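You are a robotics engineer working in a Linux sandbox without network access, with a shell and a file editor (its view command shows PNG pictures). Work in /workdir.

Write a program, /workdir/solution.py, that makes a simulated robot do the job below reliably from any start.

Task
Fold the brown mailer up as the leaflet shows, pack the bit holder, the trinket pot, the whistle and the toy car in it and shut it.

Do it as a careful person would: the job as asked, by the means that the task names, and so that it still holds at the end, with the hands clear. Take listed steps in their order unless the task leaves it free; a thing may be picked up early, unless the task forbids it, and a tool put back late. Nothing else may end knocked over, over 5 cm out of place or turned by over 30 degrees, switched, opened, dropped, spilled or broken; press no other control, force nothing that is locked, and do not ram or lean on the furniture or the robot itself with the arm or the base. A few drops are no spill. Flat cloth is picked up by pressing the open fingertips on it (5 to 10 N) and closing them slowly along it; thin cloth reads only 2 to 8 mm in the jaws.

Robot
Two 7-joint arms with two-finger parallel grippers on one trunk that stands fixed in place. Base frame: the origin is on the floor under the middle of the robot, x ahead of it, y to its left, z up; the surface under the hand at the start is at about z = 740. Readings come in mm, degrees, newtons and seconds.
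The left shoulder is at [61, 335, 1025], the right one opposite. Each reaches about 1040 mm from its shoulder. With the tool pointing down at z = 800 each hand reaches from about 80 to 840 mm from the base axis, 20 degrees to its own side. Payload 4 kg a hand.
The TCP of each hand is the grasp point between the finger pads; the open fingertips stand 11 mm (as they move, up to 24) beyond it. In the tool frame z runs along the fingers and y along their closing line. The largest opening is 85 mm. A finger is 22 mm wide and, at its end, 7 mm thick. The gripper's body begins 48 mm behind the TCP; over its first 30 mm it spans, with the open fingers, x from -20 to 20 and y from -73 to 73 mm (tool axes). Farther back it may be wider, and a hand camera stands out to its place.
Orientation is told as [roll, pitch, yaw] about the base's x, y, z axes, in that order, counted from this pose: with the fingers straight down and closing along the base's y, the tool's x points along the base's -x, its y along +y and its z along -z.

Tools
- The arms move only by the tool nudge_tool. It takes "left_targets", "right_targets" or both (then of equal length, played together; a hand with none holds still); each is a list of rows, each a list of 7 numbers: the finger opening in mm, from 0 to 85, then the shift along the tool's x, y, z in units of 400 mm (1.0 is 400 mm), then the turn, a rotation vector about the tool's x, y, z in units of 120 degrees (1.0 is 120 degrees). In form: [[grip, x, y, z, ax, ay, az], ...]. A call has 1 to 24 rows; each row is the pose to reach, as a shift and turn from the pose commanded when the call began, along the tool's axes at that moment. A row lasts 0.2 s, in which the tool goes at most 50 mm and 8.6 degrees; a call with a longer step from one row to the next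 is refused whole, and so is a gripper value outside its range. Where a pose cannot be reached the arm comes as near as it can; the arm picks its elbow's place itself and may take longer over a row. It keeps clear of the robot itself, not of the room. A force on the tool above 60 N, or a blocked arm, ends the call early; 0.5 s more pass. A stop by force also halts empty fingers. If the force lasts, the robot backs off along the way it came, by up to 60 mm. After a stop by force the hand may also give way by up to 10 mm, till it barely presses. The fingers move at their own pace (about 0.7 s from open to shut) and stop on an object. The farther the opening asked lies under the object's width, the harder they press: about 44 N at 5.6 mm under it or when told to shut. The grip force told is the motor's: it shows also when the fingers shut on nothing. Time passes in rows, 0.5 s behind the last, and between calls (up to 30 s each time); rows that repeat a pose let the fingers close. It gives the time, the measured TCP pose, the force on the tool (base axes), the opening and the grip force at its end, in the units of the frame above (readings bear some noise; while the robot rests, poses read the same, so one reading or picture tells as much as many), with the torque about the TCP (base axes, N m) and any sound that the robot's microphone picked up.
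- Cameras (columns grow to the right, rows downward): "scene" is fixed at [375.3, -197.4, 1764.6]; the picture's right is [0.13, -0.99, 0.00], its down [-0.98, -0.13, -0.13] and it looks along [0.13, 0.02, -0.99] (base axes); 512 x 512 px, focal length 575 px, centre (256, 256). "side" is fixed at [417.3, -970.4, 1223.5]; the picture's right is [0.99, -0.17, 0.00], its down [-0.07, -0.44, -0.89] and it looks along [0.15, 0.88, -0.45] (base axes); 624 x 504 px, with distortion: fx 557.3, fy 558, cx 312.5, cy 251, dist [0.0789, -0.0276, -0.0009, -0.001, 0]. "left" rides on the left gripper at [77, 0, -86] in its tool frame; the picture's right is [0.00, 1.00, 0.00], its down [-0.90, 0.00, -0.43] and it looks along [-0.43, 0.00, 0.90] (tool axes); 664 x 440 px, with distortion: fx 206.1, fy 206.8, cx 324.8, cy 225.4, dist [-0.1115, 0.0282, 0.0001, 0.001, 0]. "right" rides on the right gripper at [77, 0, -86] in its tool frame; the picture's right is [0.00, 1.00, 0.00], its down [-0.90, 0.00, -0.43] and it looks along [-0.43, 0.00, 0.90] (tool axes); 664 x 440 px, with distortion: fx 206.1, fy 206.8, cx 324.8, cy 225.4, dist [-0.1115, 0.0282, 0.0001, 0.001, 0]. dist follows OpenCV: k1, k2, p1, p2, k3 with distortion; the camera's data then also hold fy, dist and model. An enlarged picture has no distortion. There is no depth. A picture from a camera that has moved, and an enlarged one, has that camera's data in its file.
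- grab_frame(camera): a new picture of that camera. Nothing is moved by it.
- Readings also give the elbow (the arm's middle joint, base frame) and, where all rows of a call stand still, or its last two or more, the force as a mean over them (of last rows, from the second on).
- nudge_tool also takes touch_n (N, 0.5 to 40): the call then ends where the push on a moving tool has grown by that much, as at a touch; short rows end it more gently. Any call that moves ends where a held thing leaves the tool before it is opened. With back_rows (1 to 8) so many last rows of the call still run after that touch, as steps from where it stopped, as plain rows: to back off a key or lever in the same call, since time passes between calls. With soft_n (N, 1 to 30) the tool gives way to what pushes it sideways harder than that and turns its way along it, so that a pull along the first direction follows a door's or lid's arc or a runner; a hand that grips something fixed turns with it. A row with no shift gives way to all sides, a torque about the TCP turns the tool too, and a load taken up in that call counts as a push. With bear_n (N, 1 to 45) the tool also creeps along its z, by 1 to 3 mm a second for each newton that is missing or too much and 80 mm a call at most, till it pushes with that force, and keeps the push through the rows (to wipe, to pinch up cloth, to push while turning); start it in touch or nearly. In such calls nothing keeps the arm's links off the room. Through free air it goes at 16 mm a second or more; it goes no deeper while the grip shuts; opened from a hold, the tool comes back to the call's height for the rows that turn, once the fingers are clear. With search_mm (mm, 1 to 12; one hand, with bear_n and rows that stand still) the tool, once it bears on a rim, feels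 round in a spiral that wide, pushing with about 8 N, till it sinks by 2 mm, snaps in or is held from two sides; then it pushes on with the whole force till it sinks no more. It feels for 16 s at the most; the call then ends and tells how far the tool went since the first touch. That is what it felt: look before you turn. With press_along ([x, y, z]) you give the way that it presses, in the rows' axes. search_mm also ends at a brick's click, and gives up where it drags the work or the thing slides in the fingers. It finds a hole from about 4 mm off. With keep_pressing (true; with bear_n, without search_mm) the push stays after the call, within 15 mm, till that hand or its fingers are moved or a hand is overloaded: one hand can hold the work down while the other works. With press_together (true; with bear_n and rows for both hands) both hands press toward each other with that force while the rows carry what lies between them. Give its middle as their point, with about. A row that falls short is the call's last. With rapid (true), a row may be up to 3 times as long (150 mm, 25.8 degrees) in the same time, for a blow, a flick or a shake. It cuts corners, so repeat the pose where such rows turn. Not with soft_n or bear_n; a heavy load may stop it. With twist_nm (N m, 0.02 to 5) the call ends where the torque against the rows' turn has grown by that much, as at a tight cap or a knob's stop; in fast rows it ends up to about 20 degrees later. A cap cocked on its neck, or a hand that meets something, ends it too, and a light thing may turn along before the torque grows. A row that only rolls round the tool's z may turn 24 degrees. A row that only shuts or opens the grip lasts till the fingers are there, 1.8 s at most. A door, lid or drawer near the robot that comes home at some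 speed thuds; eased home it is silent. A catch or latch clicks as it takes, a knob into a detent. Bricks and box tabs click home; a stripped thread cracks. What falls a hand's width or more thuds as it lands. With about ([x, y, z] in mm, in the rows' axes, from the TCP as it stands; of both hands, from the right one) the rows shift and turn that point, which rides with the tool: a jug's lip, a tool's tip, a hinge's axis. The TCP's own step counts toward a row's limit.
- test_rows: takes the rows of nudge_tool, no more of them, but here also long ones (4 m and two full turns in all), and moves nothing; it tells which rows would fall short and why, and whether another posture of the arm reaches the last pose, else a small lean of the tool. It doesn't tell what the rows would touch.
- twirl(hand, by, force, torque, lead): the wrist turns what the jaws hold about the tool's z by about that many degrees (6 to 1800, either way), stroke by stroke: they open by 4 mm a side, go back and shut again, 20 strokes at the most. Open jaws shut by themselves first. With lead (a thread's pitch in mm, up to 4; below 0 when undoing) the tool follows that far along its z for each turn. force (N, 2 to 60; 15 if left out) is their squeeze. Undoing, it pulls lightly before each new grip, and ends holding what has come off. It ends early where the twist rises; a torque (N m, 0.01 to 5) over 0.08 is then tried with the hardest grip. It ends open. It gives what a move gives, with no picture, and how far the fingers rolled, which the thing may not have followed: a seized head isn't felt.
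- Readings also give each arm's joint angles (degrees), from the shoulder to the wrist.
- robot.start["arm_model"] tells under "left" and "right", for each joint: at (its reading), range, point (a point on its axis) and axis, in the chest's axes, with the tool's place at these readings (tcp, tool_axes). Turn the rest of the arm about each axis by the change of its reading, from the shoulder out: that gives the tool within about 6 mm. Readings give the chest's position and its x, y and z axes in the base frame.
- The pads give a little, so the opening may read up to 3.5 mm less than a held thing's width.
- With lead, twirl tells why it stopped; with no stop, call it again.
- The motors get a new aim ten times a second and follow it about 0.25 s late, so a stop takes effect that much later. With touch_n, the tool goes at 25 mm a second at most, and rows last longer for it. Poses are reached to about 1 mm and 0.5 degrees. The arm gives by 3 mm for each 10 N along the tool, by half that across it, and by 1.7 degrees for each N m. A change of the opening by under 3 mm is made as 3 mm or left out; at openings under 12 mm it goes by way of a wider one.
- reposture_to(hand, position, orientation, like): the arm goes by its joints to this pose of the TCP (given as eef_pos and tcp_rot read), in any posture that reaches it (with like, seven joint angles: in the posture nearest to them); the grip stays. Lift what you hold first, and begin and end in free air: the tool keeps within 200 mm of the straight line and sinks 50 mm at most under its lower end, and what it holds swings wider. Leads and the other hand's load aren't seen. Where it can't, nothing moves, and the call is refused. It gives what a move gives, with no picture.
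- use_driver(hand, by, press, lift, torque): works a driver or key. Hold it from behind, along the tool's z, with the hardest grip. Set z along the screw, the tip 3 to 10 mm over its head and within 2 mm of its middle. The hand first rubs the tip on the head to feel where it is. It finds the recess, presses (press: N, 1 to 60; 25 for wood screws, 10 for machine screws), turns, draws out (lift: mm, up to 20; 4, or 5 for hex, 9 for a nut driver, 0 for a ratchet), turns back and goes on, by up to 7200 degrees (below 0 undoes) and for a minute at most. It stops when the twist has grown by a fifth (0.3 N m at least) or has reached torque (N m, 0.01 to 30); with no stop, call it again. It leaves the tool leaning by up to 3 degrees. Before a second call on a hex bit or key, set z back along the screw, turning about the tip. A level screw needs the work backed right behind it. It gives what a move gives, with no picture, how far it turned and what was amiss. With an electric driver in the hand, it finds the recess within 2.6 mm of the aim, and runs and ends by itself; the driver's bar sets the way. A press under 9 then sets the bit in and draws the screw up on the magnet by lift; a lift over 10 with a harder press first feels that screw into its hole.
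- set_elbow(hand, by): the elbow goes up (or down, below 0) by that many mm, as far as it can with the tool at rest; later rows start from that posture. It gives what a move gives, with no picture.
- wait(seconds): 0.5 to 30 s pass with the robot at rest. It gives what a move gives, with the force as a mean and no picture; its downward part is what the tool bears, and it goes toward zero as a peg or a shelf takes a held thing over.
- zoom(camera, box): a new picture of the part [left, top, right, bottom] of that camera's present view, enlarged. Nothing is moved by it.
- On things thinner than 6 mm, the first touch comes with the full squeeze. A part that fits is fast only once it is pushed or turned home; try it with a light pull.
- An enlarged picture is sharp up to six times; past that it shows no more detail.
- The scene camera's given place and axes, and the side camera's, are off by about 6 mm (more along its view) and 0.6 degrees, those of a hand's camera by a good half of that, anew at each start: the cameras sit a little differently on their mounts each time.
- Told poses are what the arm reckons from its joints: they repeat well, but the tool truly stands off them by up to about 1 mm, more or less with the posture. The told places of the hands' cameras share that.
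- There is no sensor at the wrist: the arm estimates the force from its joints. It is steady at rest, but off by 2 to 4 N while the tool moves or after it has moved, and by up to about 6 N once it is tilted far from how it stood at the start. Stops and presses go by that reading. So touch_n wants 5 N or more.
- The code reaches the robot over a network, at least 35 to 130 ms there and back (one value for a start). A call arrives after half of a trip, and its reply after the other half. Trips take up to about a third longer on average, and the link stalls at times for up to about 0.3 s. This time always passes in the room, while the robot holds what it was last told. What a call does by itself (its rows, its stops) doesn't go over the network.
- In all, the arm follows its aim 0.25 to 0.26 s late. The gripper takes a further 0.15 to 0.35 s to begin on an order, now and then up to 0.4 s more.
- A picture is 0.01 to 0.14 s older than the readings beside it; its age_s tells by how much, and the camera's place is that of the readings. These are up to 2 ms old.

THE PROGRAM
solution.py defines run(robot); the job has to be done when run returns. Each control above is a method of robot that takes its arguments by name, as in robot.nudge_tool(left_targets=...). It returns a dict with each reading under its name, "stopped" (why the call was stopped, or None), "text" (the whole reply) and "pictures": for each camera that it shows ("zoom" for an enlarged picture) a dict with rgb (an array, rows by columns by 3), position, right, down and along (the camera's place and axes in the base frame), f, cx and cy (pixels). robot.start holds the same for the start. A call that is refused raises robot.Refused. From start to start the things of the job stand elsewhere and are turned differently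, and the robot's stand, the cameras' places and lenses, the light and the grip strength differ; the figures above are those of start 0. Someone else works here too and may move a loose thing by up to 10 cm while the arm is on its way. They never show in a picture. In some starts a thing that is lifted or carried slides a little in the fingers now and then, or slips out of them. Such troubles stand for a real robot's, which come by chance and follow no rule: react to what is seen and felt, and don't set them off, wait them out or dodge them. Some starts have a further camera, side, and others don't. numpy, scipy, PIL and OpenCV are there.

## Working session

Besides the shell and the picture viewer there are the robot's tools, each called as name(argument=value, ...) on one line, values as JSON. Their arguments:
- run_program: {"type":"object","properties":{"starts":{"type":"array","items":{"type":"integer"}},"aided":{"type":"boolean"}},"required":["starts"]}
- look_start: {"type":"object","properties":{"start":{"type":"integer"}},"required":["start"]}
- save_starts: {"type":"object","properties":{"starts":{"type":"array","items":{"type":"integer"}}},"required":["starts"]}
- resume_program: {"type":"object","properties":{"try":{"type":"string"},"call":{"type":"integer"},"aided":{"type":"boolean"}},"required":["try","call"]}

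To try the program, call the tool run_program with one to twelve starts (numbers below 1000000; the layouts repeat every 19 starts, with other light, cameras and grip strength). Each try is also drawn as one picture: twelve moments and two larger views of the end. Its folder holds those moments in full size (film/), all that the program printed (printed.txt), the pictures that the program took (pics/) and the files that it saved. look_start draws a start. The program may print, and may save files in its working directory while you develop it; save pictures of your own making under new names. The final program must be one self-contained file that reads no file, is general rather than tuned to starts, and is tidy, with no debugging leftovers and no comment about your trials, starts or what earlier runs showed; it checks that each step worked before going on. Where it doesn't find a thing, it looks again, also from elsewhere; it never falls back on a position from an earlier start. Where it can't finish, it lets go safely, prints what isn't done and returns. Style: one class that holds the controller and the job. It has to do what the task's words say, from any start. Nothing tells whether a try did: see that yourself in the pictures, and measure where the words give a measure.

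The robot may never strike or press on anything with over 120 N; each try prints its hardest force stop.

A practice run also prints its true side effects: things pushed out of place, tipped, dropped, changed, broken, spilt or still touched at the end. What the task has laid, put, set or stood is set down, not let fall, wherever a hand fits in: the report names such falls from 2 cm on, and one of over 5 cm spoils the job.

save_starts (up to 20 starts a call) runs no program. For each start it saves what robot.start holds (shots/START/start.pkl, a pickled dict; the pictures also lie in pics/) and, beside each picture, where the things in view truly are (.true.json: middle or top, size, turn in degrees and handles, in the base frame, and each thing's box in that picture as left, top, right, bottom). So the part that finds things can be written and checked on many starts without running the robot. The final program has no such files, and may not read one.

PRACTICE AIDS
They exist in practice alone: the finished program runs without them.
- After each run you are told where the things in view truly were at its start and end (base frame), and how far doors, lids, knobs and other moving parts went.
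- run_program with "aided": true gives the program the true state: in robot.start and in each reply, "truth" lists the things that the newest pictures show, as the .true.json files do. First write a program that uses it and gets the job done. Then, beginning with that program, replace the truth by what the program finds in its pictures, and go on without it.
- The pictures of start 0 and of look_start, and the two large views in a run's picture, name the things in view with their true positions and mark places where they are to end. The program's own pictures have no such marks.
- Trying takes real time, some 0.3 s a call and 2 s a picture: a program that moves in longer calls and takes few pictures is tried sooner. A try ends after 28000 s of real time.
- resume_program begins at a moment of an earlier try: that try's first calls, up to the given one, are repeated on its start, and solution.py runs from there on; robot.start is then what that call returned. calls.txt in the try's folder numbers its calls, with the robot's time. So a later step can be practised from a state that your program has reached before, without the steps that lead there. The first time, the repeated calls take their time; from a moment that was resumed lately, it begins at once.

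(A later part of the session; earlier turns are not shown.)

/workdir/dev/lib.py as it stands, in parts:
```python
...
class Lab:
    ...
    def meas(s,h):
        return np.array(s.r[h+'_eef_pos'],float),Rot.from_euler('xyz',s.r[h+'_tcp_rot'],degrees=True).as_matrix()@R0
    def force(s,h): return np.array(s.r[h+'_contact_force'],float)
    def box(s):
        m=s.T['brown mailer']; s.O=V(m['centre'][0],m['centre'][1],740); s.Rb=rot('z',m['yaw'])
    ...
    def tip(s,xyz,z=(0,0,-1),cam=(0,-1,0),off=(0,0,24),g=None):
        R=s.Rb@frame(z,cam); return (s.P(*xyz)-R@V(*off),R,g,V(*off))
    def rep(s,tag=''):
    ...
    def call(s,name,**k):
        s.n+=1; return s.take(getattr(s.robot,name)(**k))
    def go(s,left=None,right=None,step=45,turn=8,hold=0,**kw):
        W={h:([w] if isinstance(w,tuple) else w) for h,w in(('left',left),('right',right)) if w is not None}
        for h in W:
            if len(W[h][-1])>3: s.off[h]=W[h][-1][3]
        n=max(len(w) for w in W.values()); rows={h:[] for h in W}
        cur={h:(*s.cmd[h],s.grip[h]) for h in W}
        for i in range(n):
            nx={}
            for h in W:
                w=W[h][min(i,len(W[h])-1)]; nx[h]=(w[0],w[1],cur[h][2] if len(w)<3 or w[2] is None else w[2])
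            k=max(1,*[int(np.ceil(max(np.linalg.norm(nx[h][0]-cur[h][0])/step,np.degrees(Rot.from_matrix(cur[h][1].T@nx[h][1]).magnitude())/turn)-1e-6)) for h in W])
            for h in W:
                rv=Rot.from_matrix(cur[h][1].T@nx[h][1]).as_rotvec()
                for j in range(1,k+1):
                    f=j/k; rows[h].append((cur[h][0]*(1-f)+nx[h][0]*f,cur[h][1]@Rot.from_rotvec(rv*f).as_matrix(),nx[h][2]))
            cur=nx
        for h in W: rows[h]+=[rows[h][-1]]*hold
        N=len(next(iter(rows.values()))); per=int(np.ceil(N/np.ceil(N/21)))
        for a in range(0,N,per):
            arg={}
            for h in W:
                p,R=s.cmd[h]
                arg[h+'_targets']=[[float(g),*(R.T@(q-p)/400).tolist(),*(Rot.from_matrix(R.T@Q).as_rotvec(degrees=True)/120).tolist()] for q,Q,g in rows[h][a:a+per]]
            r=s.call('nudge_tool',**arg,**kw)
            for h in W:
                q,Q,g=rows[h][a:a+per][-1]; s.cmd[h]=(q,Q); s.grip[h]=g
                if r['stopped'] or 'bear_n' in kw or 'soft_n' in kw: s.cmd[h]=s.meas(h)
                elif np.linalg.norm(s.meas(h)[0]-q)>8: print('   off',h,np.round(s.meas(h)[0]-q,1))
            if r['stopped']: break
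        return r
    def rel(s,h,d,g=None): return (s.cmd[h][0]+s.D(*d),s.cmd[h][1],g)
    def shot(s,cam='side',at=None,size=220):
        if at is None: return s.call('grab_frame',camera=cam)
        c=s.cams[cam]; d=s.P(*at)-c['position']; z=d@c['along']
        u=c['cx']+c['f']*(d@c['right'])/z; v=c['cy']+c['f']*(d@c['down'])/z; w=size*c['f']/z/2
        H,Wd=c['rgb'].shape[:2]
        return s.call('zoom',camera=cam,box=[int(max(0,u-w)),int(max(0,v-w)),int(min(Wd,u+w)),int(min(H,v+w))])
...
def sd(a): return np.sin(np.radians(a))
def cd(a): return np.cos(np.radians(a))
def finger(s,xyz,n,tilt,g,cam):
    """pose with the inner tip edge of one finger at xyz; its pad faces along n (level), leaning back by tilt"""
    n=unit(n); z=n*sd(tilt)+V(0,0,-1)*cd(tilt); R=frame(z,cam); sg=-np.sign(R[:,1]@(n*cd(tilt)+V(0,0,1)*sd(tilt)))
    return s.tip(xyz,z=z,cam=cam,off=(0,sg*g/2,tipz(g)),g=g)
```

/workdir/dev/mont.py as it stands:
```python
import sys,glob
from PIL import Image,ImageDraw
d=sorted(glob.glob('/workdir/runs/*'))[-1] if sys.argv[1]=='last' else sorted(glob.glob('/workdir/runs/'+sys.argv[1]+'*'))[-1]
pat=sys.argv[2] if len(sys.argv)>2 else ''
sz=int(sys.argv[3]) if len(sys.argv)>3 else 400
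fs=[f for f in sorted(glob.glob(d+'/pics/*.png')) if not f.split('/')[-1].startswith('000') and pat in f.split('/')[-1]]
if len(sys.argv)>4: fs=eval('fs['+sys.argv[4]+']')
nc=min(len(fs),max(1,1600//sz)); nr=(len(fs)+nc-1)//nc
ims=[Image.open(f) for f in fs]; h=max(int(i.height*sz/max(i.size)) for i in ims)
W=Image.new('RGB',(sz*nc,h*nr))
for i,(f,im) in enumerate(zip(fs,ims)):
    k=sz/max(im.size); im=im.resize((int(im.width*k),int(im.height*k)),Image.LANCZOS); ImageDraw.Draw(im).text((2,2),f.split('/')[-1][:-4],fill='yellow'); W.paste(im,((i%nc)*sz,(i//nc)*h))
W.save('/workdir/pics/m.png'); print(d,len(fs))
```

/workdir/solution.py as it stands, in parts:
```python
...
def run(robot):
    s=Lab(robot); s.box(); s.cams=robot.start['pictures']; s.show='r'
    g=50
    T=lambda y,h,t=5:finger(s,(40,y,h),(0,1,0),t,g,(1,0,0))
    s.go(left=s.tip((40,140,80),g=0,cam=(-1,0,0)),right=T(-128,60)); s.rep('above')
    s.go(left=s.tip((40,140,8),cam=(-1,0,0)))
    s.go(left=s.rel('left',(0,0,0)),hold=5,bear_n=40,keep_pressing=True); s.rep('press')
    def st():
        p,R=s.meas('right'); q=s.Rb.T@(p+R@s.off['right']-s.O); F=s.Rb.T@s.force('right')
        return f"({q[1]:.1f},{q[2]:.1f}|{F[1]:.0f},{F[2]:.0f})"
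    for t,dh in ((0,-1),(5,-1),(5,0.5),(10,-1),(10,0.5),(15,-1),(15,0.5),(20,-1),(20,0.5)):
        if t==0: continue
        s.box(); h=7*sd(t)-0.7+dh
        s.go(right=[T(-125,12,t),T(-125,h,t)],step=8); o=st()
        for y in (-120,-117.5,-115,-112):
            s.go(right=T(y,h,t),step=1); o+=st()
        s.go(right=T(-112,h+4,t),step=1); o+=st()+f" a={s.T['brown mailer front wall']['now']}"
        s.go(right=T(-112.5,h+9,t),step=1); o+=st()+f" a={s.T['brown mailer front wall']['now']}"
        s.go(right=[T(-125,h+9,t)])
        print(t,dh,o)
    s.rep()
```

run_program(starts=[6], aided=true)

```text
start 6: the program ran to its end; ended at 88 s after 67 calls; force stops 0; side effects: order box lid is still touched; picture: runs/011_start6/film.png
truly, at the start (base frame, mm): brown mailer middle [388.0, -100.0, 741.0], turned -89.0 degrees; bit holder middle [373.0, 219.0, 753.0], turned -91.0 degrees; brown mailer inside top [392.0, -100.0, 743.0], turned -89.0 degrees; trinket pot middle [471.0, 197.0, 753.0], turned -84.0 degrees; whistle middle [423.0, 237.0, 752.0], turned -99.0 degrees; toy car middle [532.0, 217.0, 754.0], turned -88.0 degrees; brown mailer lid middle [567.0, -97.0, 741.0], turned to -0.0 degrees (shut 90.0, open 0.0); brown mailer back wall middle [478.0, -99.0, 741.0], turned to -0.0 degrees (shut 90.0, open 0.0); brown mailer right lid wing middle [570.0, -206.0, 741.0], turned to 0.0 degrees (shut 90.0, open 0.0); brown mailer right back ear middle [479.0, -221.0, 741.0], turned to 0.0 degrees (shut 90.0, open 0.0); brown mailer tuck flap middle [652.0, -96.0, 741.0], turned to -0.0 degrees (shut 90.0, open 0.0); order tray middle [447.0, 219.0, 746.0], turned -94.0 degrees; brown mailer left lid wing middle [567.0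, 11.0, 741.0], turned to 0.0 degrees (shut 90.0, open 0.0); brown mailer right outer wall middle [389.0, -228.0, 741.0], turned to 0.0 degrees (shut 90.0, open 0.0); brown mailer left back ear middle [475.0, 23.0, 741.0], turned to 0.0 degrees (shut 90.0, open 0.0); brown mailer right wall top middle [390.0, -260.0, 741.0], turned to 0.0 degrees (shut 90.0, open 0.0)
truly, at the end (base frame, mm): brown mailer middle [388.0, -100.0, 742.0], turned -89.0 degrees; bit holder middle [373.0, 219.0, 753.0], turned -91.0 degrees; brown mailer inside top [392.0, -100.0, 743.0], turned -89.0 degrees; trinket pot middle [471.0, 197.0, 753.0], turned -84.0 degrees; whistle middle [423.0, 237.0, 752.0], turned -99.0 degrees; toy car middle [532.0, 217.0, 754.0], turned -88.0 degrees; brown mailer back wall middle [478.0, -99.0, 741.0], turned to -0.0 degrees (shut 90.0, open 0.0); brown mailer lid middle [567.0, -98.0, 741.0], turned to 0.0 degrees (shut 90.0, open 0.0); brown mailer front wall middle [297.0, -102.0, 742.0], turned to 0.0 degrees (shut 90.0, open 0.0); brown mailer left lid wing middle [567.0, 11.0, 742.0], turned to 0.1 degrees (shut 90.0, open 0.0); brown mailer right front ear middle [300.0, -224.0, 742.0], turned to -0.0 degrees (shut 90.0, open 0.0); brown mailer left back ear middle [475.0, 23.0, 742.0], turned to 0.0 degrees (shut 90.0, open 0.0); brown mailer tuck flap middle [652.0, -96.0, 742.0], turned to 0.0 degrees (shut 90.0, open 0.0); brown mailer right outer wall middle [390.0, -228.0, 742.0], turned to -0.0 degrees (shut 90.0, open 0.0); brown mailer right lid wing middle [570.0, -206.0, 742.0], turned to 0.0 degrees (shut 90.0, open 0.0); brown mailer right back ear middle [479.0, -221.0, 742.0], turned to 0.0 degrees (shut 90.0, open 0.0)
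truly, parts that move: brown mailer lid turns from 90 (shut) to 0 (open) degrees: -0 at the start, -0 to -0 on the way, 0 at the end; brown mailer back wall turns from 90 (shut) to 0 (open) degrees: -0 at the start, -0 to -0 on the way, -0 at the end; brown mailer right lid wing turns from 90 (shut) to 0 (open) degrees: 0 at the start, 0 to 0 on the way, 0 at the end; brown mailer right back ear turns from 90 (shut) to 0 (open) degrees: 0 at the start, 0 to 0 on the way, 0 at the end; brown mailer tuck flap turns from 90 (shut) to 0 (open) degrees: -0 at the start, -0 to -0 on the way, 0 at the end; brown mailer left lid wing turns from 90 (shut) to 0 (open) degrees: 0 at the start, 0 to 0.1 on the way, 0.1 at the end; brown mailer right outer wall turns from 90 (shut) to 0 (open) degrees: 0 at the start, 0 to 0 on the way, -0 at the end; brown mailer left back ear turns from 90 (shut) to 0 (open) degrees: 0 at the start, 0 to 0 on the way, 0 at the end
 0.5 (-105.8,17.4|-0,2)(-100.7,18.6|2,0)(-98.4,17.7|-0,0)(-95.8,18.1|0,2)(-92.6,18.6|-1,0)(-92.7,21.9|1,-1) a=-0.0(-93.0,27.0|1,-1) a=-0.0
   off right [18.5  0.8 17.3]
   off right [18.7  0.  17.9]
   off right [18.7 -0.8 17.8]
   off right [19.3 -0.7 17.8]
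   off right [19.6 -1.  17.3]
   off right [18.7 -1.3 17.5]
   off right [19.3 -1.1 17.4]
   off right [19.   0.3 18.4]
10 -1 (-106.4,17.0|2,-1)(-101.2,17.5|2,-0)(-98.7,17.4|0,1)(-95.6,17.4|-0,1)(-92.3,16.9|0,0)(-93.2,21.1|3,1) a=0.0(-93.1,26.0|1,-1) a=0.0
   off right [18.5  0.4 17.3]
   off right [19.4  0.  17.8]
   off right [18.7 -0.1 18. ]
   off right [19.1 -1.2 17.7]
   off right [19.3 -1.7 17.1]
   off right [19.2 -0.9 17.5]
   off right [18.9 -1.  17.6]
   off right [19.2  0.2 17.6]
10 0.5 (-106.4,18.4|0,1)(-100.5,18.9|1,-1)(-98.7,19.1|1,-1)(-95.8,18.8|-0,-1)(-92.6,18.2|-0,-1)(-92.7,22.6|0,0) a=0.0(-93.5,27.7|2,0) a=0.0
   off right [19.1  1.  18.6]
   off right [19.  -0.  17.7]
   off right [19.3  0.  17.8]
   off right [20.  -0.8 18.3]
   off right [19.5 -0.6 17.5]
   off right [19.  -0.7 17.5]
   off right [19.1 -1.7 17.9]
   off right [19.5  0.2 18.2]
15 -1 (-105.9,18.9|1,1)(-101.1,18.0|1,0)(-98.3,18.1|1,-0)(-95.1,18.6|-1,-0)(-92.6,17.8|1,-0)(-93.1,21.8|1,-0) a=0.0(-93.5,27.2|2,-2) a=0.0
   off right [19.6  0.9 18.1]
   off right [19.2  0.2 18.1]
   off right [18.8  0.2 18.2]
   off right [19.5 -0.8 18.1]
   off right [19.2 -0.7 17.4]
   off right [19.3 -1.4 18.3]
   off right [19.  -1.3 18.1]
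   off right [19.1 -0.1 17.9]
15 0.5 (-105.4,19.9|2,1)(-100.9,19.9|-0,-1)(-98.8,20.0|-0,-2)(-95.6,19.9|1,-1)(-92.9,19.2|3,-1)(-92.7,24.1|3,-1) a=0.0(-93.6,28.9|1,0) a=0.0
   off right [19.2  1.3 17.5]
   off right [19.2  0.2 18.1]
   off right [18.9  0.6 18.3]
   off right [19.  -0.5 17.8]
   off right [19.1 -0.4 17.7]
   off right [19.3 -1.  17.9]
   off right [18.9 -0.6 18. ]
   off right [19.4  0.8 18.2]
20 -1 (-105.9,18.4|0,-2)(-101.0,19.0|1,1)(-98.7,19.2|1,0)(-96.2,18.7|1,1)(-93.1,18.6|0,-1)(-92.9,22.8|0,1) a=0.0(-93.8,27.9|2,-0) a=0.0
   off right [19.   1.1 18.3]
   off right [18.9  0.1 17.8]
   off right [19.3  0.1 17.9]
   off right [18.7 -0.2 18.1]
   off right [18.7 -1.1 17.5]
   off right [18.4 -0.4 18. ]
   off right [18.6 -0.5 18.1]
   off right [19.2  0.9 18. ]
20 0.5 (-105.9,20.6|2,-1)(-101.1,20.1|0,-0)(-98.2,20.2|1,-1)(-96.3,20.4|-0,-0)(-93.3,19.8|1,2)(-93.6,24.3|3,-0) a=0.0(-93.8,29.3|1,-0) a=0.0
[67]  box=[388.0, -100.0, 742.0],-89.0,0  | r [37.1, -105.7, 29.2] F=[2, 0, -1] w=50.5
```

```bash
cd /workdir; head -5 runs/011_start6/printed.txt; head -3 runs/008_start5/printed.txt; head -3 runs/010_start6/printed.txt
cat > dev/e4.py <<'EOF'
def run(robot):
    s=Lab(robot); s.box(); s.cams=robot.start['pictures']; s.show='lr'
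    g=50
    T=lambda y,h,t=5:finger(s,(40,y,h),(0,1,0),t,g,(1,0,0))
    s.go(left=s.tip((40,140,80),g=0,cam=(-1,0,0)),right=T(-128,60)); s.rep('above'); print(s.r['text'])
    r=robot.test_rows(right_targets=[[50,0,0.5,0,0,0,0],[50,0,1,0,0,0,0],[50,0,-1,0,0,0,0]]); print({k:v for k,v in r.items()})
    s.call('grab_frame',camera='side'); s.call('grab_frame',camera='scene')
EOF
cat dev/lib.py dev/e4.py > solution.py
```

```text
   off left [-8.8 67.8 34.6]
   off right [19.7 -0.4 17. ]
[1] above box=[388.0, -100.0, 741.0],-89.0,0  | r [37.6, -108.1, 77.0] F=[3, 1, -1] w=50.5
   off left [-8.9 67.3 34.8]
[3] press   | r [36.7, -108.0, 77.7] F=[2, 0, -1] w=50.5
   off left [10.1 32.6 12.6]
   off right [41.7 19.  44.6]
[1] above box=[327.0, -186.0, 741.0],-96.0,0  | r [17.8, -88.7, 106.3] F=[-1, 0, 0] w=70.5
   off left [ 1.4 10.1  5.2]
[1] above box=[388.0, -100.0, 741.0],-89.0,0  | r [39.5, -128.7, 60.6] F=[1, 1, -1] w=30.4
   off left [ 1.6 10.6  6.1]
```

run_program(starts=[6])

```text
start 6: the program crashed; ended at 0 s after 0 calls; force stops 0; side effects: none; picture: runs/012_start6/film.png
truly, at the start (base frame, mm): brown mailer middle [388.0, -100.0, 741.0], turned -89.0 degrees; bit holder middle [373.0, 219.0, 753.0], turned -91.0 degrees; brown mailer inside top [392.0, -100.0, 743.0], turned -89.0 degrees; trinket pot middle [471.0, 197.0, 753.0], turned -84.0 degrees; whistle middle [423.0, 237.0, 752.0], turned -99.0 degrees; toy car middle [532.0, 217.0, 754.0], turned -88.0 degrees; brown mailer lid middle [567.0, -97.0, 741.0], turned to -0.0 degrees (shut 90.0, open 0.0); brown mailer back wall middle [478.0, -99.0, 741.0], turned to -0.0 degrees (shut 90.0, open 0.0); brown mailer right lid wing middle [570.0, -206.0, 741.0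], turned to 0.0 degrees (shut 90.0, open 0.0); brown mailer right back ear middle [479.0, -221.0, 741.0], turned to 0.0 degrees (shut 90.0, open 0.0); brown mailer tuck flap middle [652.0, -96.0, 741.0], turned to -0.0 degrees (shut 90.0, open 0.0); order tray middle [447.0, 219.0, 746.0], turned -94.0 degrees; brown mailer left lid wing middle [567.0, 11.0, 741.0], turned to 0.0 degrees (shut 90.0, open 0.0); brown mailer right outer wall middle [389.0, -228.0, 741.0], turned to 0.0 degrees (shut 90.0, open 0.0); brown mailer left back ear middle [475.0, 23.0, 741.0], turned to 0.0 degrees (shut 90.0, open 0.0); brown mailer right wall top middle [390.0, -260.0, 741.0], turned to 0.0 degrees (shut 90.0, open 0.0)
truly, at the end (base frame, mm): brown mailer middle [388.0, -100.0, 741.0], turned -89.0 degrees; bit holder middle [373.0, 219.0, 753.0], turned -91.0 degrees; brown mailer inside top [392.0, -100.0, 743.0], turned -89.0 degrees; trinket pot middle [471.0, 197.0, 753.0], turned -84.0 degrees; whistle middle [423.0, 237.0, 752.0], turned -99.0 degrees; toy car middle [532.0, 217.0, 754.0], turned -88.0 degrees; brown mailer lid middle [567.0, -97.0, 741.0], turned to -0.0 degrees (shut 90.0, open 0.0); brown mailer back wall middle [478.0, -99.0, 741.0], turned to -0.0 degrees (shut 90.0, open 0.0); brown mailer right lid wing middle [570.0, -206.0, 741.0], turned to 0.0 degrees (shut 90.0, open 0.0); brown mailer right back ear middle [479.0, -221.0, 741.0], turned to 0.0 degrees (shut 90.0, open 0.0); brown mailer tuck flap middle [652.0, -96.0, 741.0], turned to -0.0 degrees (shut 90.0, open 0.0); order tray middle [447.0, 219.0, 746.0], turned -94.0 degrees; brown mailer left lid wing middle [567.0, 11.0, 741.0], turned to 0.0 degrees (shut 90.0, open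 0.0); brown mailer right outer wall middle [389.0, -228.0, 741.0], turned to 0.0 degrees (shut 90.0, open 0.0); brown mailer left back ear middle [475.0, 23.0, 741.0], turned to 0.0 degrees (shut 90.0, open 0.0); brown mailer right wall top middle [390.0, -260.0, 741.0], turned to 0.0 degrees (shut 90.0, open 0.0)
truly, parts that move: brown mailer lid turns from 90 (shut) to 0 (open) degrees: -0 at the start, -0 to -0 on the way, -0 at the end; brown mailer back wall turns from 90 (shut) to 0 (open) degrees: -0 at the start, -0 to -0 on the way, -0 at the end; brown mailer right lid wing turns from 90 (shut) to 0 (open) degrees: 0 at the start, 0 to 0 on the way, 0 at the end; brown mailer right back ear turns from 90 (shut) to 0 (open) degrees: 0 at the start, 0 to 0 on the way, 0 at the end; brown mailer tuck flap turns from 90 (shut) to 0 (open) degrees: -0 at the start, -0 to -0 on the way, -0 at the end; brown mailer left lid wing turns from 90 (shut) to 0 (open) degrees: 0 at the start, 0 to 0 on the way, 0 at the end; brown mailer right outer wall turns from 90 (shut) to 0 (open) degrees: 0 at the start, 0 to 0 on the way, 0 at the end; brown mailer left back ear turns from 90 (shut) to 0 (open) degrees: 0 at the start, 0 to 0 on the way, 0 at the end
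Traceback (most recent call last):
  File "solution.py", line 91, in run
    s=Lab(robot); s.box(); s.cams=robot.start['pictures']; s.show='lr'
                  ~~~~~^^
  File "solution.py", line 30, in box
    m=s.T['brown mailer']; s.O=V(m['centre'][0],m['centre'][1],740); s.Rb=rot('z',m['yaw'])
      ~~~^^^^^^^^^^^^^^^^
KeyError: 'brown mailer'
```

run_program(starts=[6], aided=true)

```text
start 6: the program ran to its end; ended at 4 s after 4 calls; force stops 0; side effects: none; picture: runs/013_start6/film.png
truly, at the start (base frame, mm): brown mailer middle [388.0, -100.0, 741.0], turned -89.0 degrees; bit holder middle [373.0, 219.0, 753.0], turned -91.0 degrees; brown mailer inside top [392.0, -100.0, 743.0], turned -89.0 degrees; trinket pot middle [471.0, 197.0, 753.0], turned -84.0 degrees; whistle middle [423.0, 237.0, 752.0], turned -99.0 degrees; toy car middle [532.0, 217.0, 754.0], turned -88.0 degrees; brown mailer lid middle [567.0, -97.0, 741.0], turned to -0.0 degrees (shut 90.0, open 0.0); brown mailer back wall middle [478.0, -99.0, 741.0], turned to -0.0 degrees (shut 90.0, open 0.0); brown mailer right lid wing middle [570.0, -206.0, 741.0], turned to 0.0 degrees (shut 90.0, open 0.0); brown mailer right back ear middle [479.0, -221.0, 741.0], turned to 0.0 degrees (shut 90.0, open 0.0); brown mailer tuck flap middle [652.0, -96.0, 741.0], turned to -0.0 degrees (shut 90.0, open 0.0); order tray middle [447.0, 219.0, 746.0], turned -94.0 degrees; brown mailer left lid wing middle [567.0, 11.0, 741.0], turned to 0.0 degrees (shut 90.0, open 0.0); brown mailer right outer wall middle [389.0, -228.0, 741.0], turned to 0.0 degrees (shut 90.0, open 0.0); brown mailer left back ear middle [475.0, 23.0, 741.0], turned to 0.0 degrees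 (shut 90.0, open 0.0); brown mailer right wall top middle [390.0, -260.0, 741.0], turned to 0.0 degrees (shut 90.0, open 0.0)
truly, at the end (base frame, mm): brown mailer middle [388.0, -100.0, 741.0], turned -89.0 degrees; bit holder middle [373.0, 219.0, 753.0], turned -91.0 degrees; brown mailer inside top [392.0, -100.0, 743.0], turned -89.0 degrees; trinket pot middle [471.0, 197.0, 753.0], turned -84.0 degrees; whistle middle [423.0, 237.0, 752.0], turned -99.0 degrees; toy car middle [532.0, 217.0, 754.0], turned -88.0 degrees; brown mailer front wall middle [297.0, -101.0, 741.0], turned to 0.0 degrees (shut 90.0, open 0.0); brown mailer right front ear middle [300.0, -224.0, 741.0], turned to -0.0 degrees (shut 90.0, open 0.0); brown mailer back wall middle [478.0, -99.0, 741.0], turned to -0.0 degrees (shut 90.0, open 0.0); brown mailer lid middle [567.0, -97.0, 741.0], turned to -0.0 degrees (shut 90.0, open 0.0); brown mailer right outer wall middle [389.0, -228.0, 741.0], turned to 0.0 degrees (shut 90.0, open 0.0); brown mailer left lid wing middle [567.0, 11.0, 741.0], turned to 0.0 degrees (shut 90.0, open 0.0); brown mailer left back ear middle [475.0, 23.0, 741.0], turned to 0.0 degrees (shut 90.0, open 0.0); brown mailer right wall top middle [390.0, -260.0, 741.0], turned to 0.0 degrees (shut 90.0, open 0.0); brown mailer left front ear middle [296.0, 21.0, 741.0], turned to -0.0 degrees (shut 90.0, open 0.0); brown mailer tuck flap middle [652.0, -96.0, 741.0], turned to -0.0 degrees (shut 90.0, open 0.0)
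truly, parts that move: brown mailer lid turns from 90 (shut) to 0 (open) degrees: -0 at the start, -0 to -0 on the way, -0 at the end; brown mailer back wall turns from 90 (shut) to 0 (open) degrees: -0 at the start, -0 to -0 on the way, -0 at the end; brown mailer right lid wing turns from 90 (shut) to 0 (open) degrees: 0 at the start, 0 to 0 on the way, 0 at the end; brown mailer right back ear turns from 90 (shut) to 0 (open) degrees: 0 at the start, 0 to 0 on the way, 0 at the end; brown mailer tuck flap turns from 90 (shut) to 0 (open) degrees: -0 at the start, -0 to -0 on the way, -0 at the end; brown mailer left lid wing turns from 90 (shut) to 0 (open) degrees: 0 at the start, 0 to 0 on the way, 0 at the end; brown mailer right outer wall turns from 90 (shut) to 0 (open) degrees: 0 at the start, 0 to 0 on the way, 0 at the end; brown mailer left back ear turns from 90 (shut) to 0 (open) degrees: 0 at the start, 0 to 0 on the way, 0 at the end
 'yaw': -89.0}, {'name': 'trinket pot', 'centre': [471.0, 197.0, 753.0], 'size': [46.0, 40.0, 18.0], 'yaw': -84.0, 'tilt': 0, 'foot_top_z': [744.0, 762.0]}, {'name': 'whistle', 'centre': [423.0, 237.0, 752.0], 'size': [53.0, 24.0, 17.0], 'yaw': -99.0, 'tilt': 0, 'foot_top_z': [744.0, 761.0]}, {'name': 'toy car', 'centre': [532.0, 217.0, 754.0], 'size': [60.0, 29.0, 20.0], 'yaw': -88.0, 'tilt': 0, 'foot_top_z': [744.0, 764.0]}, {'name': 'brown mailer front wall', 'centre': [297.0, -101.0, 741.0], 'moves': 'turns', 'axis': [-0.02, 1.0, 0.0], 'pivot': [326.0, -101.0, 741.0], 'now': 0.0, 'shut_open': [90.0, 0.0]}, {'name': 'brown mailer right front ear', 'centre': [300.0, -224.0, 741.0], 'handles': [[305.0, -246.0, 741.0]], 'moves': 'turns', 'axis': [-1.0, -0.02, 0.0], 'pivot': [298.0, -196.0, 741.0], 'now': -0.0, 'shut_open':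 [90.0, 0.0]}, {'name': 'brown mailer back wall', 'centre': [478.0, -99.0, 741.0], 'moves': 'turns', 'axis': [0.02, -1.0, 0.0], 'pivot': [449.0, -99.0, 741.0], 'now': -0.0, 'shut_open': [90.0, 0.0]}, {'name': 'brown mailer lid', 'centre': [567.0, -97.0, 741.0], 'moves': 'turns', 'axis': [0.02, -1.0, 0.0], 'pivot': [507.0, -98.0, 741.0], 'now': -0.0, 'shut_open': [90.0, 0.0]}, {'name': 'brown mailer right outer wall', 'centre': [389.0, -228.0, 741.0], 'moves': 'turns', 'axis': [-1.0, -0.02, 0.0], 'pivot': [389.0, -198.0, 741.0], 'now': 0.0, 'shut_open': [90.0, 0.0]}, {'name': 'brown mailer left lid wing', 'centre': [567.0, 11.0, 741.0], 'handles': [[580.0, 31.0, 741.0]], 'moves': 'turns', 'axis': [1.0, 0.02, 0.0], 'pivot': [564.0, -10.0, 741.0], 'now': 0.0, 'shut_open': [90.0, 0.0]}, {'name': 'brown mailer left back ear', 'centre': [475.0, 23.0, 741.0], 'handles': [[471.0, 46.0, 741.0]], 'moves': 'turns', 'axis': [1.0, 0.02, 0.0], 'pivot': [477.0, -4.0, 741.0], 'now': 0.0, 'shut_open': [90.0, 0.0]}, {'name': 'brown mailer right wall top', 'centre': [390.0, -260.0, 741.0], 'moves': 'turns', 'axis': [-1.0, -0.02, 0.0], 'pivot': [390.0, -256.0, 741.0], 'now': 0.0, 'shut_open': [90.0, 0.0]}, {'name': 'brown mailer left front ear', 'centre': [296.0, 21.0, 741.0], 'handles': [[300.0, 43.0, 741.0]], 'moves': 'turns', 'axis': [1.0, 0.02, 0.0], 'pivot': [295.0, -7.0, 741.0], 'now': -0.0, 'shut_open': [90.0, 0.0]}, {'name': 'brown mailer tuck flap', 'centre': [652.0, -96.0, 741.0], 'handles': [[670.0, -96.0, 741.0]], 'moves': 'turns', 'axis': [0.02, -1.0, 0.0], 'pivot': [627.0, -96.0, 741.0], 'now': -0.0, 'shut_open': [90.0, 0.0]}], 'pictures': {}}
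```

```bash
cd /workdir; python3 dev/mont.py last '' 700
```

```text
/workdir/runs/013_start6 2
```

View /workdir/pics/m.png

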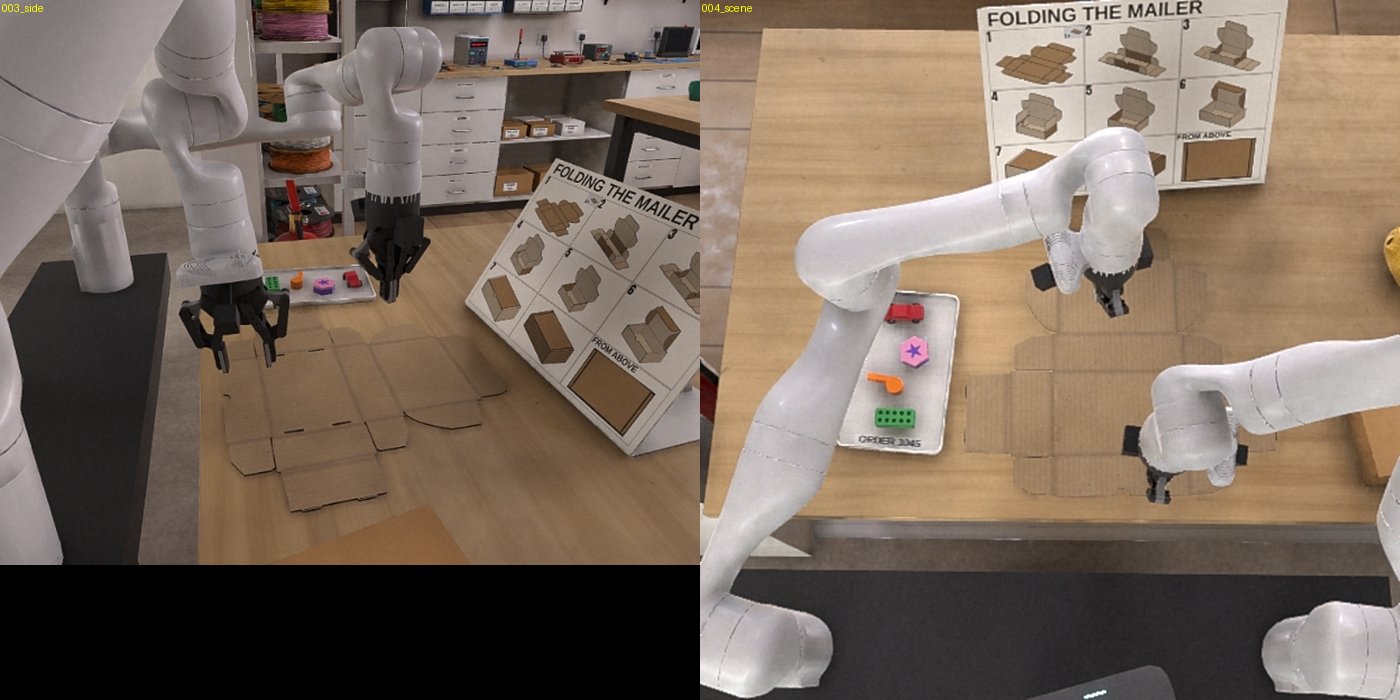

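```bash
cd /workdir; cut -c1-700 runs/013_start6/printed.txt | grep -v -e chest -e width -e gripper_f -e torque
```

```text
   off left [-8.8 67.8 34.6]
   off right [19.7 -0.4 17. ]
[1] above box=[388.0, -100.0, 741.0],-89.0,0  | l [-27.9, 132.4, 114.6] F=[0, -1, 0] w=0.0 | r [37.6, -108.1, 77.0] F=[3, 1, -1] w=50.5
time_s: 3.8
left_eef_pos: [519.9, -69.8, 878.6]
left_tcp_rot: [0.0, -0.1, -73.9]
left_contact_force: [-1.0, 0.1, -0.5]
left_joint angles: [16.6, 81.9, -105.0, 61.2, 90.0, 106.9, 175.1]
left_elbow: [461.9, 223.9, 1090.0]
left hand out of reach, approached as far as the arm can: row 11 (row 11: joint 7 at its end (1 is at the shoulder); short by 38.0 mm and 8.0 degrees)
right_eef_pos: [303.5, -142.2, 840.1]
right_tcp_rot: [-4.9, -0.1, 83.3]
right_contact_force: [1.0, -2.5, -1.1]
right_joint angles: [-6.2, 36.7, -66.6, 130.6, 57.0, 46.5, 162.9]
right_elbow: [304.0, -366.0, 1366.1]
left joints allow a turn about the tool's z of: [0.0, -350.0]
right joints allow a turn about the tool's z of: [360.0, -30.0]
{'stopped': None, 'text': 'right hand would fall short: row 3 (row 3: joint 6, 7 at its end (1 is at the shoulder); short by 213.0 mm and 0.0 degrees; another posture of the arm reaches the last pose)', 'right hand would fall short': 'row 3 (row 3: joint 6, 7 at its end (1 is at the shoulder); short by 213.0 mm and 0.0 degrees; another posture of the arm reaches the last pose)', 'truth': [{'name': 'brown mailer', 'centre': [388.0, -100.0, 741.0], 'size': [196.0, 123.0, 3.0], 'yaw': -89.0, 'tilt': 0, 'foot_top_z': [740.0, 743.0]}, {'name': 'bit holder', 'centre': [373.0, 219.0, 753.0], 'size': [56.0, 26.0, 18.0], 'yaw': -91.0, 'tilt': 0, 'foot_top_z': [744.0, 762.0]}, {'name': 'brown mailer i
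```

```bash
cd /workdir; python3 - <<'EOF'
t=open('dev/lib.py').read()
t=t.replace("""                if r['stopped'] or 'bear_n' in kw or 'soft_n' in kw: s.cmd[h]=s.meas(h)
                elif np.linalg.norm(s.meas(h)[0]-q)>8: print('   off',h,np.round(s.meas(h)[0]-q,1))
            if r['stopped']: break""","""                if r['stopped'] or short or 'bear_n' in kw or 'soft_n' in kw: s.cmd[h]=s.meas(h)
            if short: print('SHORT',s.n,short); raise SystemExit
            if r['stopped']: break""")
t=t.replace("""            r=s.call('nudge_tool',**arg,**kw)
""","""            r=s.call('nudge_tool',**arg,**kw); short=[l for l in r['text'].split('\\n') if 'out of reach' in l or 'short by' in l]
""")
t+='''
def st(s,h='right'):
    p,R=s.meas(h); q=s.Rb.T@(p+R@s.off[h]-s.O); F=s.Rb.T@s.force(h)
    return f"({q[0]:.1f},{q[1]:.1f},{q[2]:.1f}|{F[0]:.0f},{F[1]:.0f},{F[2]:.0f})"
'''
open('dev/lib.py','w').write(t)
EOF
cat > dev/e3.py <<'EOF'
def run(robot):
    s=Lab(robot); s.box(); s.cams=robot.start['pictures']; s.show='r'
    g=50
    T=lambda y,h,t=5:finger(s,(40,y,h),(0,1,0),t,g,(-1,0,0))
    s.go(left=s.tip((40,140,80),g=0),right=T(-128,60)); s.rep('above')
    s.go(left=s.tip((40,140,8)))
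    s.go(left=s.rel('left',(0,0,0)),hold=5,bear_n=40,keep_pressing=True); s.rep('press')
    def st():
        p,R=s.meas('right'); q=s.Rb.T@(p+R@s.off['right']-s.O); F=s.Rb.T@s.force('right')
        return f"({q[1]:.1f},{q[2]:.1f}|{F[1]:.0f},{F[2]:.0f})"
    for t,dh in ((5,-1),(5,0.5),(10,-1),(10,0.5),(15,-1),(15,0.5),(22,-1)):
        s.box(); h=7*sd(t)-0.7+dh
        s.go(right=[T(-125,12,t),T(-125,h,t)],step=8); o=st()
        for y in (-120,-117.5,-115,-112):
            s.go(right=T(y,h,t),step=1); o+=st()
        s.go(right=T(-112,h+4,t),step=1); o+=st()+f" a={s.T['brown mailer front wall']['now']}"
        s.go(right=T(-112.5,h+9,t),step=1); o+=st()+f" a={s.T['brown mailer front wall']['now']}"
        s.go(right=[T(-125,h+9,t)])
        print(t,dh,o)
    s.rep()
EOF
cat dev/lib.py dev/e3.py > solution.py
```

```text
(no output)
```

run_program(starts=[6], aided=true)

```text
start 6: the program ran to its end; ended at 75 s after 52 calls; force stops 0; side effects: order box lid is still touched; picture: runs/014_start6/film.png
truly, at the start (base frame, mm): brown mailer middle [388.0, -100.0, 741.0], turned -89.0 degrees; bit holder middle [373.0, 219.0, 753.0], turned -91.0 degrees; brown mailer inside top [392.0, -100.0, 743.0], turned -89.0 degrees; trinket pot middle [471.0, 197.0, 753.0], turned -84.0 degrees; whistle middle [423.0, 237.0, 752.0], turned -99.0 degrees; toy car middle [532.0, 217.0, 754.0], turned -88.0 degrees; brown mailer lid middle [567.0, -97.0, 741.0], turned to -0.0 degrees (shut 90.0, open 0.0); brown mailer back wall middle [478.0, -99.0, 741.0], turned to -0.0 degrees (shut 90.0, open 0.0); brown mailer right lid wing middle [570.0, -206.0, 741.0], turned to 0.0 degrees (shut 90.0, open 0.0); brown mailer right back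 ear middle [479.0, -221.0, 741.0], turned to 0.0 degrees (shut 90.0, open 0.0); brown mailer tuck flap middle [652.0, -96.0, 741.0], turned to -0.0 degrees (shut 90.0, open 0.0); order tray middle [447.0, 219.0, 746.0], turned -94.0 degrees; brown mailer left lid wing middle [567.0, 11.0, 741.0], turned to 0.0 degrees (shut 90.0, open 0.0); brown mailer right outer wall middle [389.0, -228.0, 741.0], turned to 0.0 degrees (shut 90.0, open 0.0); brown mailer left back ear middle [475.0, 23.0, 741.0], turned to 0.0 degrees (shut 90.0, open 0.0); brown mailer right wall top middle [390.0, -260.0, 741.0], turned to 0.0 degrees (shut 90.0, open 0.0)
truly, at the end (base frame, mm): brown mailer middle [392.0, -104.0, 742.0], turned -89.0 degrees; bit holder middle [373.0, 219.0, 753.0], turned -91.0 degrees; brown mailer inside top [396.0, -104.0, 743.0], turned -89.0 degrees; trinket pot middle [471.0, 197.0, 753.0], turned -84.0 degrees; whistle middle [423.0, 237.0, 752.0], turned -99.0 degrees; toy car middle [532.0, 217.0, 754.0], turned -88.0 degrees; brown mailer front wall middle [302.0, -106.0, 742.0], turned to -0.0 degrees (shut 90.0, open 0.0); brown mailer lid middle [571.0, -101.0, 741.0], turned to 0.1 degrees (shut 90.0, open 0.0); brown mailer back wall middle [482.0, -102.0, 742.0], turned to -0.1 degrees (shut 90.0, open 0.0); brown mailer right lid wing middle [575.0, -209.0, 742.0], turned to 0.3 degrees (shut 90.0, open 0.0); brown mailer right front ear middle [305.0, -228.0, 742.0], turned to 0.0 degrees (shut 90.0, open 0.0); brown mailer right back ear middle [483.0, -225.0, 742.0], turned to 0.2 degrees (shut 90.0, open 0.0); brown mailer tuck flap middle [656.0, -99.0, 742.0], turned to 0.0 degrees (shut 90.0, open 0.0); brown mailer right outer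 wall middle [394.0, -232.0, 742.0], turned to 0.0 degrees (shut 90.0, open 0.0); brown mailer left lid wing middle [570.0, 8.0, 742.0], turned to 0.1 degrees (shut 90.0, open 0.0); brown mailer right wall top middle [395.0, -264.0, 742.0], turned to -0.0 degrees (shut 90.0, open 0.0)
truly, parts that move: brown mailer lid turns from 90 (shut) to 0 (open) degrees: -0 at the start, -0 to 1.2 on the way, 0.1 at the end; brown mailer back wall turns from 90 (shut) to 0 (open) degrees: -0 at the start, -0.1 to 1.1 on the way, -0.1 at the end; brown mailer right lid wing turns from 90 (shut) to 0 (open) degrees: 0 at the start, 0 to 0.3 on the way, 0.3 at the end; brown mailer right back ear turns from 90 (shut) to 0 (open) degrees: 0 at the start, 0 to 0.2 on the way, 0.2 at the end; brown mailer tuck flap turns from 90 (shut) to 0 (open) degrees: -0 at the start, -0 to -0 on the way, 0 at the end; brown mailer left lid wing turns from 90 (shut) to 0 (open) degrees: 0 at the start, 0 to 0.1 on the way, 0.1 at the end; brown mailer right outer wall turns from 90 (shut) to 0 (open) degrees: 0 at the start, 0 to 0 on the way, 0 at the end; brown mailer left back ear turns from 90 (shut) to 0 (open) degrees: 0 at the start, 0 to 0 on the way, 0 at the end
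[1] above box=[388.0, -100.0, 741.0],-89.0,0  | r [39.5, -128.4, 61.0] F=[1, 0, 1] w=50.5
[3] press box=[388.0, -101.0, 742.0],-89.0,0  | r [39.5, -129.1, 61.2] F=[1, 0, 1] w=50.5
5 -1 (-126.4,0.1|3,3)(-123.0,-0.2|-2,2)(-119.8,-0.2|-0,3)(-118.5,-0.2|-3,3)(-117.1,-0.1|-6,1)(-116.8,1.9|-6,-0) a=0.0(-116.6,7.5|-4,0) a=0.0
5 0.5 (-125.7,0.8|1,-0)(-121.2,1.0|1,1)(-119.0,1.9|0,4)(-116.7,2.4|-2,3)(-114.3,2.5|-2,5)(-113.0,5.4|-0,0) a=0.0(-113.3,10.0|0,-0) a=0.0
10 -1 (-126.5,0.7|1,2)(-121.5,0.3|1,1)(-119.9,0.3|-1,2)(-119.3,0.4|-6,-1)(-117.9,0.3|-8,1)(-117.8,3.2|-6,0) a=0.0(-117.7,8.4|-5,0) a=0.1
10 0.5 (-126.3,2.0|2,1)(-120.7,1.3|-0,1)(-118.7,2.1|1,4)(-116.8,2.6|-1,3)(-114.5,3.2|-3,4)(-113.1,6.0|1,1) a=0.0(-113.4,10.7|1,-1) a=0.0
15 -1 (-126.0,1.0|1,3)(-122.4,1.0|-2,3)(-119.4,1.2|-0,3)(-118.4,1.0|-3,1)(-117.7,1.1|-8,2)(-117.9,4.3|-8,-0) a=0.0(-117.7,9.1|-6,-0) a=0.2
15 0.5 (-126.4,1.7|2,1)(-120.7,2.6|1,-2)(-118.5,2.2|1,0)(-117.4,2.8|-3,5)(-114.7,3.5|-2,8)(-112.6,5.3|1,0) a=-0.0(-113.3,10.8|1,1) a=-0.0
SHORT 52 ['right hand out of reach, approached as far as the arm can: row 1 (row 1: joint 4 at its end (1 is at the shoulder); short by 4.0 mm and 6.0 degrees)']
```

```bash
cd /workdir; cat > dev/e3.py <<'EOF'
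def run(robot):
    s=Lab(robot); s.box(); s.cams=robot.start['pictures']; s.show='r'
    g=70
    T=lambda x,h,t=12:finger(s,(x,0,h),(-1,0,0),t,g,(0,-1,0))
    s.go(left=s.tip((-40,0,80),g=0),right=T(226,60)); s.rep('above')
    s.go(left=s.tip((-40,0,8)))
    s.go(left=s.rel('left',(0,0,0)),hold=5,bear_n=25,keep_pressing=True); s.rep('press')
    s.go(right=T(226,8)); s.go(right=[T(226,-0.8),T(212,-0.8)],step=3); s.rep('edge')
    s.go(right=[T(156+56*cd(a),58*sd(a),12+a/3) for a in range(5,31,5)]); s.rep('lift')
    s.go(right=[T(156+56*cd(a),58*sd(a),12+a/3) for a in range(35,51,5)]); s.rep('lift')
    s.shot('side',(190,0,20),200)
    s.go(right=T(185,30,25),step=4); s.rep('under')
    s.go(right=T(180,15,25),step=4); s.rep('under')
    s.shot('side',(190,0,20),200)
    s.go(right=T(215,6,20),step=8); s.rep('release')
    s.go(right=T(160,8,20),step=8); s.rep('push')
    s.go(right=T(140,12,20),step=8); s.rep('push')
    s.shot('side',(150,0,30),200)
    s.go(right=T(120,25,20),step=8); s.rep('push')
    s.go(right=T(100,35,20),step=8); s.rep('push')
    s.shot('side',(120,0,30),250)
    s.go(right=T(215,6,20),step=15); s.rep('release')
    s.call('wait',seconds=5); s.rep('wait')
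    s.shot('side',(150,0,30),250)
EOF
cat dev/lib.py dev/e3.py > solution.py
```

```text
(no output)
```

run_program(starts=[6], aided=true)

```text
start 6: the program ran to its end; ended at 31 s after 21 calls; force stops 1, the hardest at 60 N; side effects: order tray was pushed out of place; order box is still touched; picture: runs/015_start6/film.png
truly, at the start (base frame, mm): brown mailer middle [388.0, -100.0, 741.0], turned -89.0 degrees; bit holder middle [373.0, 219.0, 753.0], turned -91.0 degrees; brown mailer inside top [392.0, -100.0, 743.0], turned -89.0 degrees; trinket pot middle [471.0, 197.0, 753.0], turned -84.0 degrees; whistle middle [423.0, 237.0, 752.0], turned -99.0 degrees; toy car middle [532.0, 217.0, 754.0], turned -88.0 degrees; brown mailer lid middle [567.0, -97.0, 741.0], turned to -0.0 degrees (shut 90.0, open 0.0); brown mailer back wall middle [478.0, -99.0, 741.0], turned to -0.0 degrees (shut 90.0, open 0.0); brown mailer right lid wing middle [570.0, -206.0, 741.0], turned to 0.0 degrees (shut 90.0, open 0.0); brown mailer right back ear middle [479.0, -221.0, 741.0], turned to 0.0 degrees (shut 90.0, open 0.0); brown mailer tuck flap middle [652.0, -96.0, 741.0], turned to -0.0 degrees (shut 90.0, open 0.0); order tray middle [447.0, 219.0, 746.0], turned -94.0 degrees; brown mailer left lid wing middle [567.0, 11.0, 741.0], turned to 0.0 degrees (shut 90.0, open 0.0); brown mailer right outer wall middle [389.0, -228.0, 741.0], turned to 0.0 degrees (shut 90.0, open 0.0); brown mailer left back ear middle [475.0, 23.0, 741.0], turned to 0.0 degrees (shut 90.0, open 0.0); brown mailer right wall top middle [390.0, -260.0, 741.0], turned to 0.0 degrees (shut 90.0, open 0.0)
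truly, at the end (base frame, mm): brown mailer middle [388.0, -13.0, 742.0], turned -89.0 degrees; bit holder middle [382.0, 291.0, 753.0], turned -100.0 degrees; brown mailer inside top [392.0, -13.0, 743.0], turned -89.0 degrees; trinket pot middle [475.0, 255.0, 753.0], turned -93.0 degrees; whistle middle [434.0, 302.0, 752.0], turned -108.0 degrees; toy car middle [539.0, 266.0, 754.0], turned -97.0 degrees; brown mailer right inner wall middle [390.0, -203.0, 753.0], turned to 18.2 degrees (shut 90.0, open 0.0); brown mailer right outer wall middle [390.0, -141.0, 742.0], turned to 0.3 degrees (shut 90.0, open 0.0); brown mailer back wall middle [479.0, -12.0, 742.0], turned to -0.0 degrees (shut 90.0, open 0.0); brown mailer front wall middle [298.0, -14.0, 742.0], turned to 0.2 degrees (shut 90.0, open 0.0); brown mailer right wall top middle [390.0, -173.0, 742.0], turned to 3.3 degrees (shut 90.0, open 0.0); brown mailer right back ear middle [479.0, -134.0, 742.0], turned to 0.6 degrees (shut 90.0, open 0.0); brown mailer right front ear middle [300.0, -136.0, 742.0], turned to 0.5 degrees (shut 90.0, open 0.0); brown mailer left outer wall middle [387.0, 114.0, 742.0], turned to 0.5 degrees (shut 90.0, open 0.0); brown mailer lid middle [568.0, -11.0, 741.0], turned to 0.0 degrees (shut 90.0, open 0.0); brown mailer left back ear middle [477.0, 110.0, 742.0], turned to 0.1 degrees (shut 90.0, open 0.0)
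truly, parts that move: brown mailer lid turns from 90 (shut) to 0 (open) degrees: -0 at the start, -0 to -0 on the way, 0 at the end; brown mailer back wall turns from 90 (shut) to 0 (open) degrees: -0 at the start, -0 to 0.1 on the way, -0 at the end; brown mailer right lid wing turns from 90 (shut) to 0 (open) degrees: 0 at the start, 0 to 0 on the way, 0 at the end; brown mailer right back ear turns from 90 (shut) to 0 (open) degrees: 0 at the start, 0 to 0.6 on the way, 0.6 at the end; brown mailer tuck flap turns from 90 (shut) to 0 (open) degrees: -0 at the start, -0 to -0 on the way, -0 at the end; brown mailer left lid wing turns from 90 (shut) to 0 (open) degrees: 0 at the start, 0 to 0 on the way, 0 at the end; brown mailer right outer wall turns from 90 (shut) to 0 (open) degrees: 0 at the start, 0 to 11.5 on the way, 0.3 at the end; brown mailer left back ear turns from 90 (shut) to 0 (open) degrees: 0 at the start, 0 to 0.1 on the way, 0.1 at the end
[1] above box=[388.0, -100.0, 741.0],-89.0,0  | r [225.6, -0.8, 60.4] F=[1, 0, 0] w=70.4
[3] press   | r [225.5, -1.1, 60.6] F=[1, 0, 0] w=70.4
[5] edge   | r [217.0, -1.0, 0.4] F=[11, -1, 2] w=71.9
[6] lift  Rt=15 Ri=15 | r [208.4, -0.7, 31.2] F=[9, 0, 3] w=71.6
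[7] lift  Rt=16 Ri=35 | r [195.8, -0.8, 46.7] F=[7, 1, 6] w=71.6
[9] under box=[388.0, -97.0, 741.0],-89.0,0 Ri=41 | r [197.5, 0.8, 37.2] F=[23, -2, 17] w=74.7
[10] under box=[390.0, -79.0, 742.0],-89.0,0 RBe=1 RFe=1 Rt=3 Ri=18 | r [194.6, 2.4, 26.6] F=[1, -1, 0] w=70.4 stops so far: 1, the hardest at 60 N stopped in row 4 (left hand): the force on the tool passed its limit at 60 N (the readings are from after the 
[12] release  RBe=1 RFe=1 Rt=3 Ri=18 | r [214.9, -0.6, 5.5] F=[1, 1, 0] w=70.4 stops so far: 1, the hardest at 60 N
[13] push box=[389.0, -56.0, 741.0],-89.0,0 RBe=1 RFe=1 Ro=2 Rt=5 Ri=21 | r [160.0, -0.5, 8.5] F=[0, 0, 0] w=70.7 stops so far: 1, the hardest at 60 N
[14] push box=[389.0, -38.0, 742.0],-89.0,0 RBe=1 RFe=0 Ro=4 Rt=6 Ri=22 | r [140.0, -0.4, 12.3] F=[1, -1, 1] w=70.4 stops so far: 1, the hardest at 60 N
[16] push box=[389.0, -26.0, 742.0],-89.0,0 RBe=1 RFe=0 Ro=8 Rt=8 Ri=27 | r [120.4, -0.4, 26.1] F=[2, 2, 2] w=70.7 stops so far: 1, the hardest at 60 N
[17] push box=[388.0, -13.0, 742.0],-89.0,0 RBe=1 RFe=0 Lo=1 Ro=12 Rt=10 Ri=31 | r [100.3, -0.2, 35.8] F=[2, 0, 1] w=70.7 stops so far: 1, the hardest at 60 N
[19] release  RBe=1 RFe=0 Lo=0 Rt=3 Ri=18 | r [214.7, -0.8, 6.1] F=[0, 1, 0] w=70.4 stops so far: 1, the hardest at 60 N
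[20] wait  RBe=1 RFe=0 Lo=0 Rt=3 Ri=18 | r [214.6, -0.8, 6.2] F=[0, 1, 0] w=70.4 stops so far: 1, the hardest at 60 N
```

```bash
cd /workdir; python3 dev/mont.py last zoom 320
```

```text
/workdir/runs/015_start6 5
```

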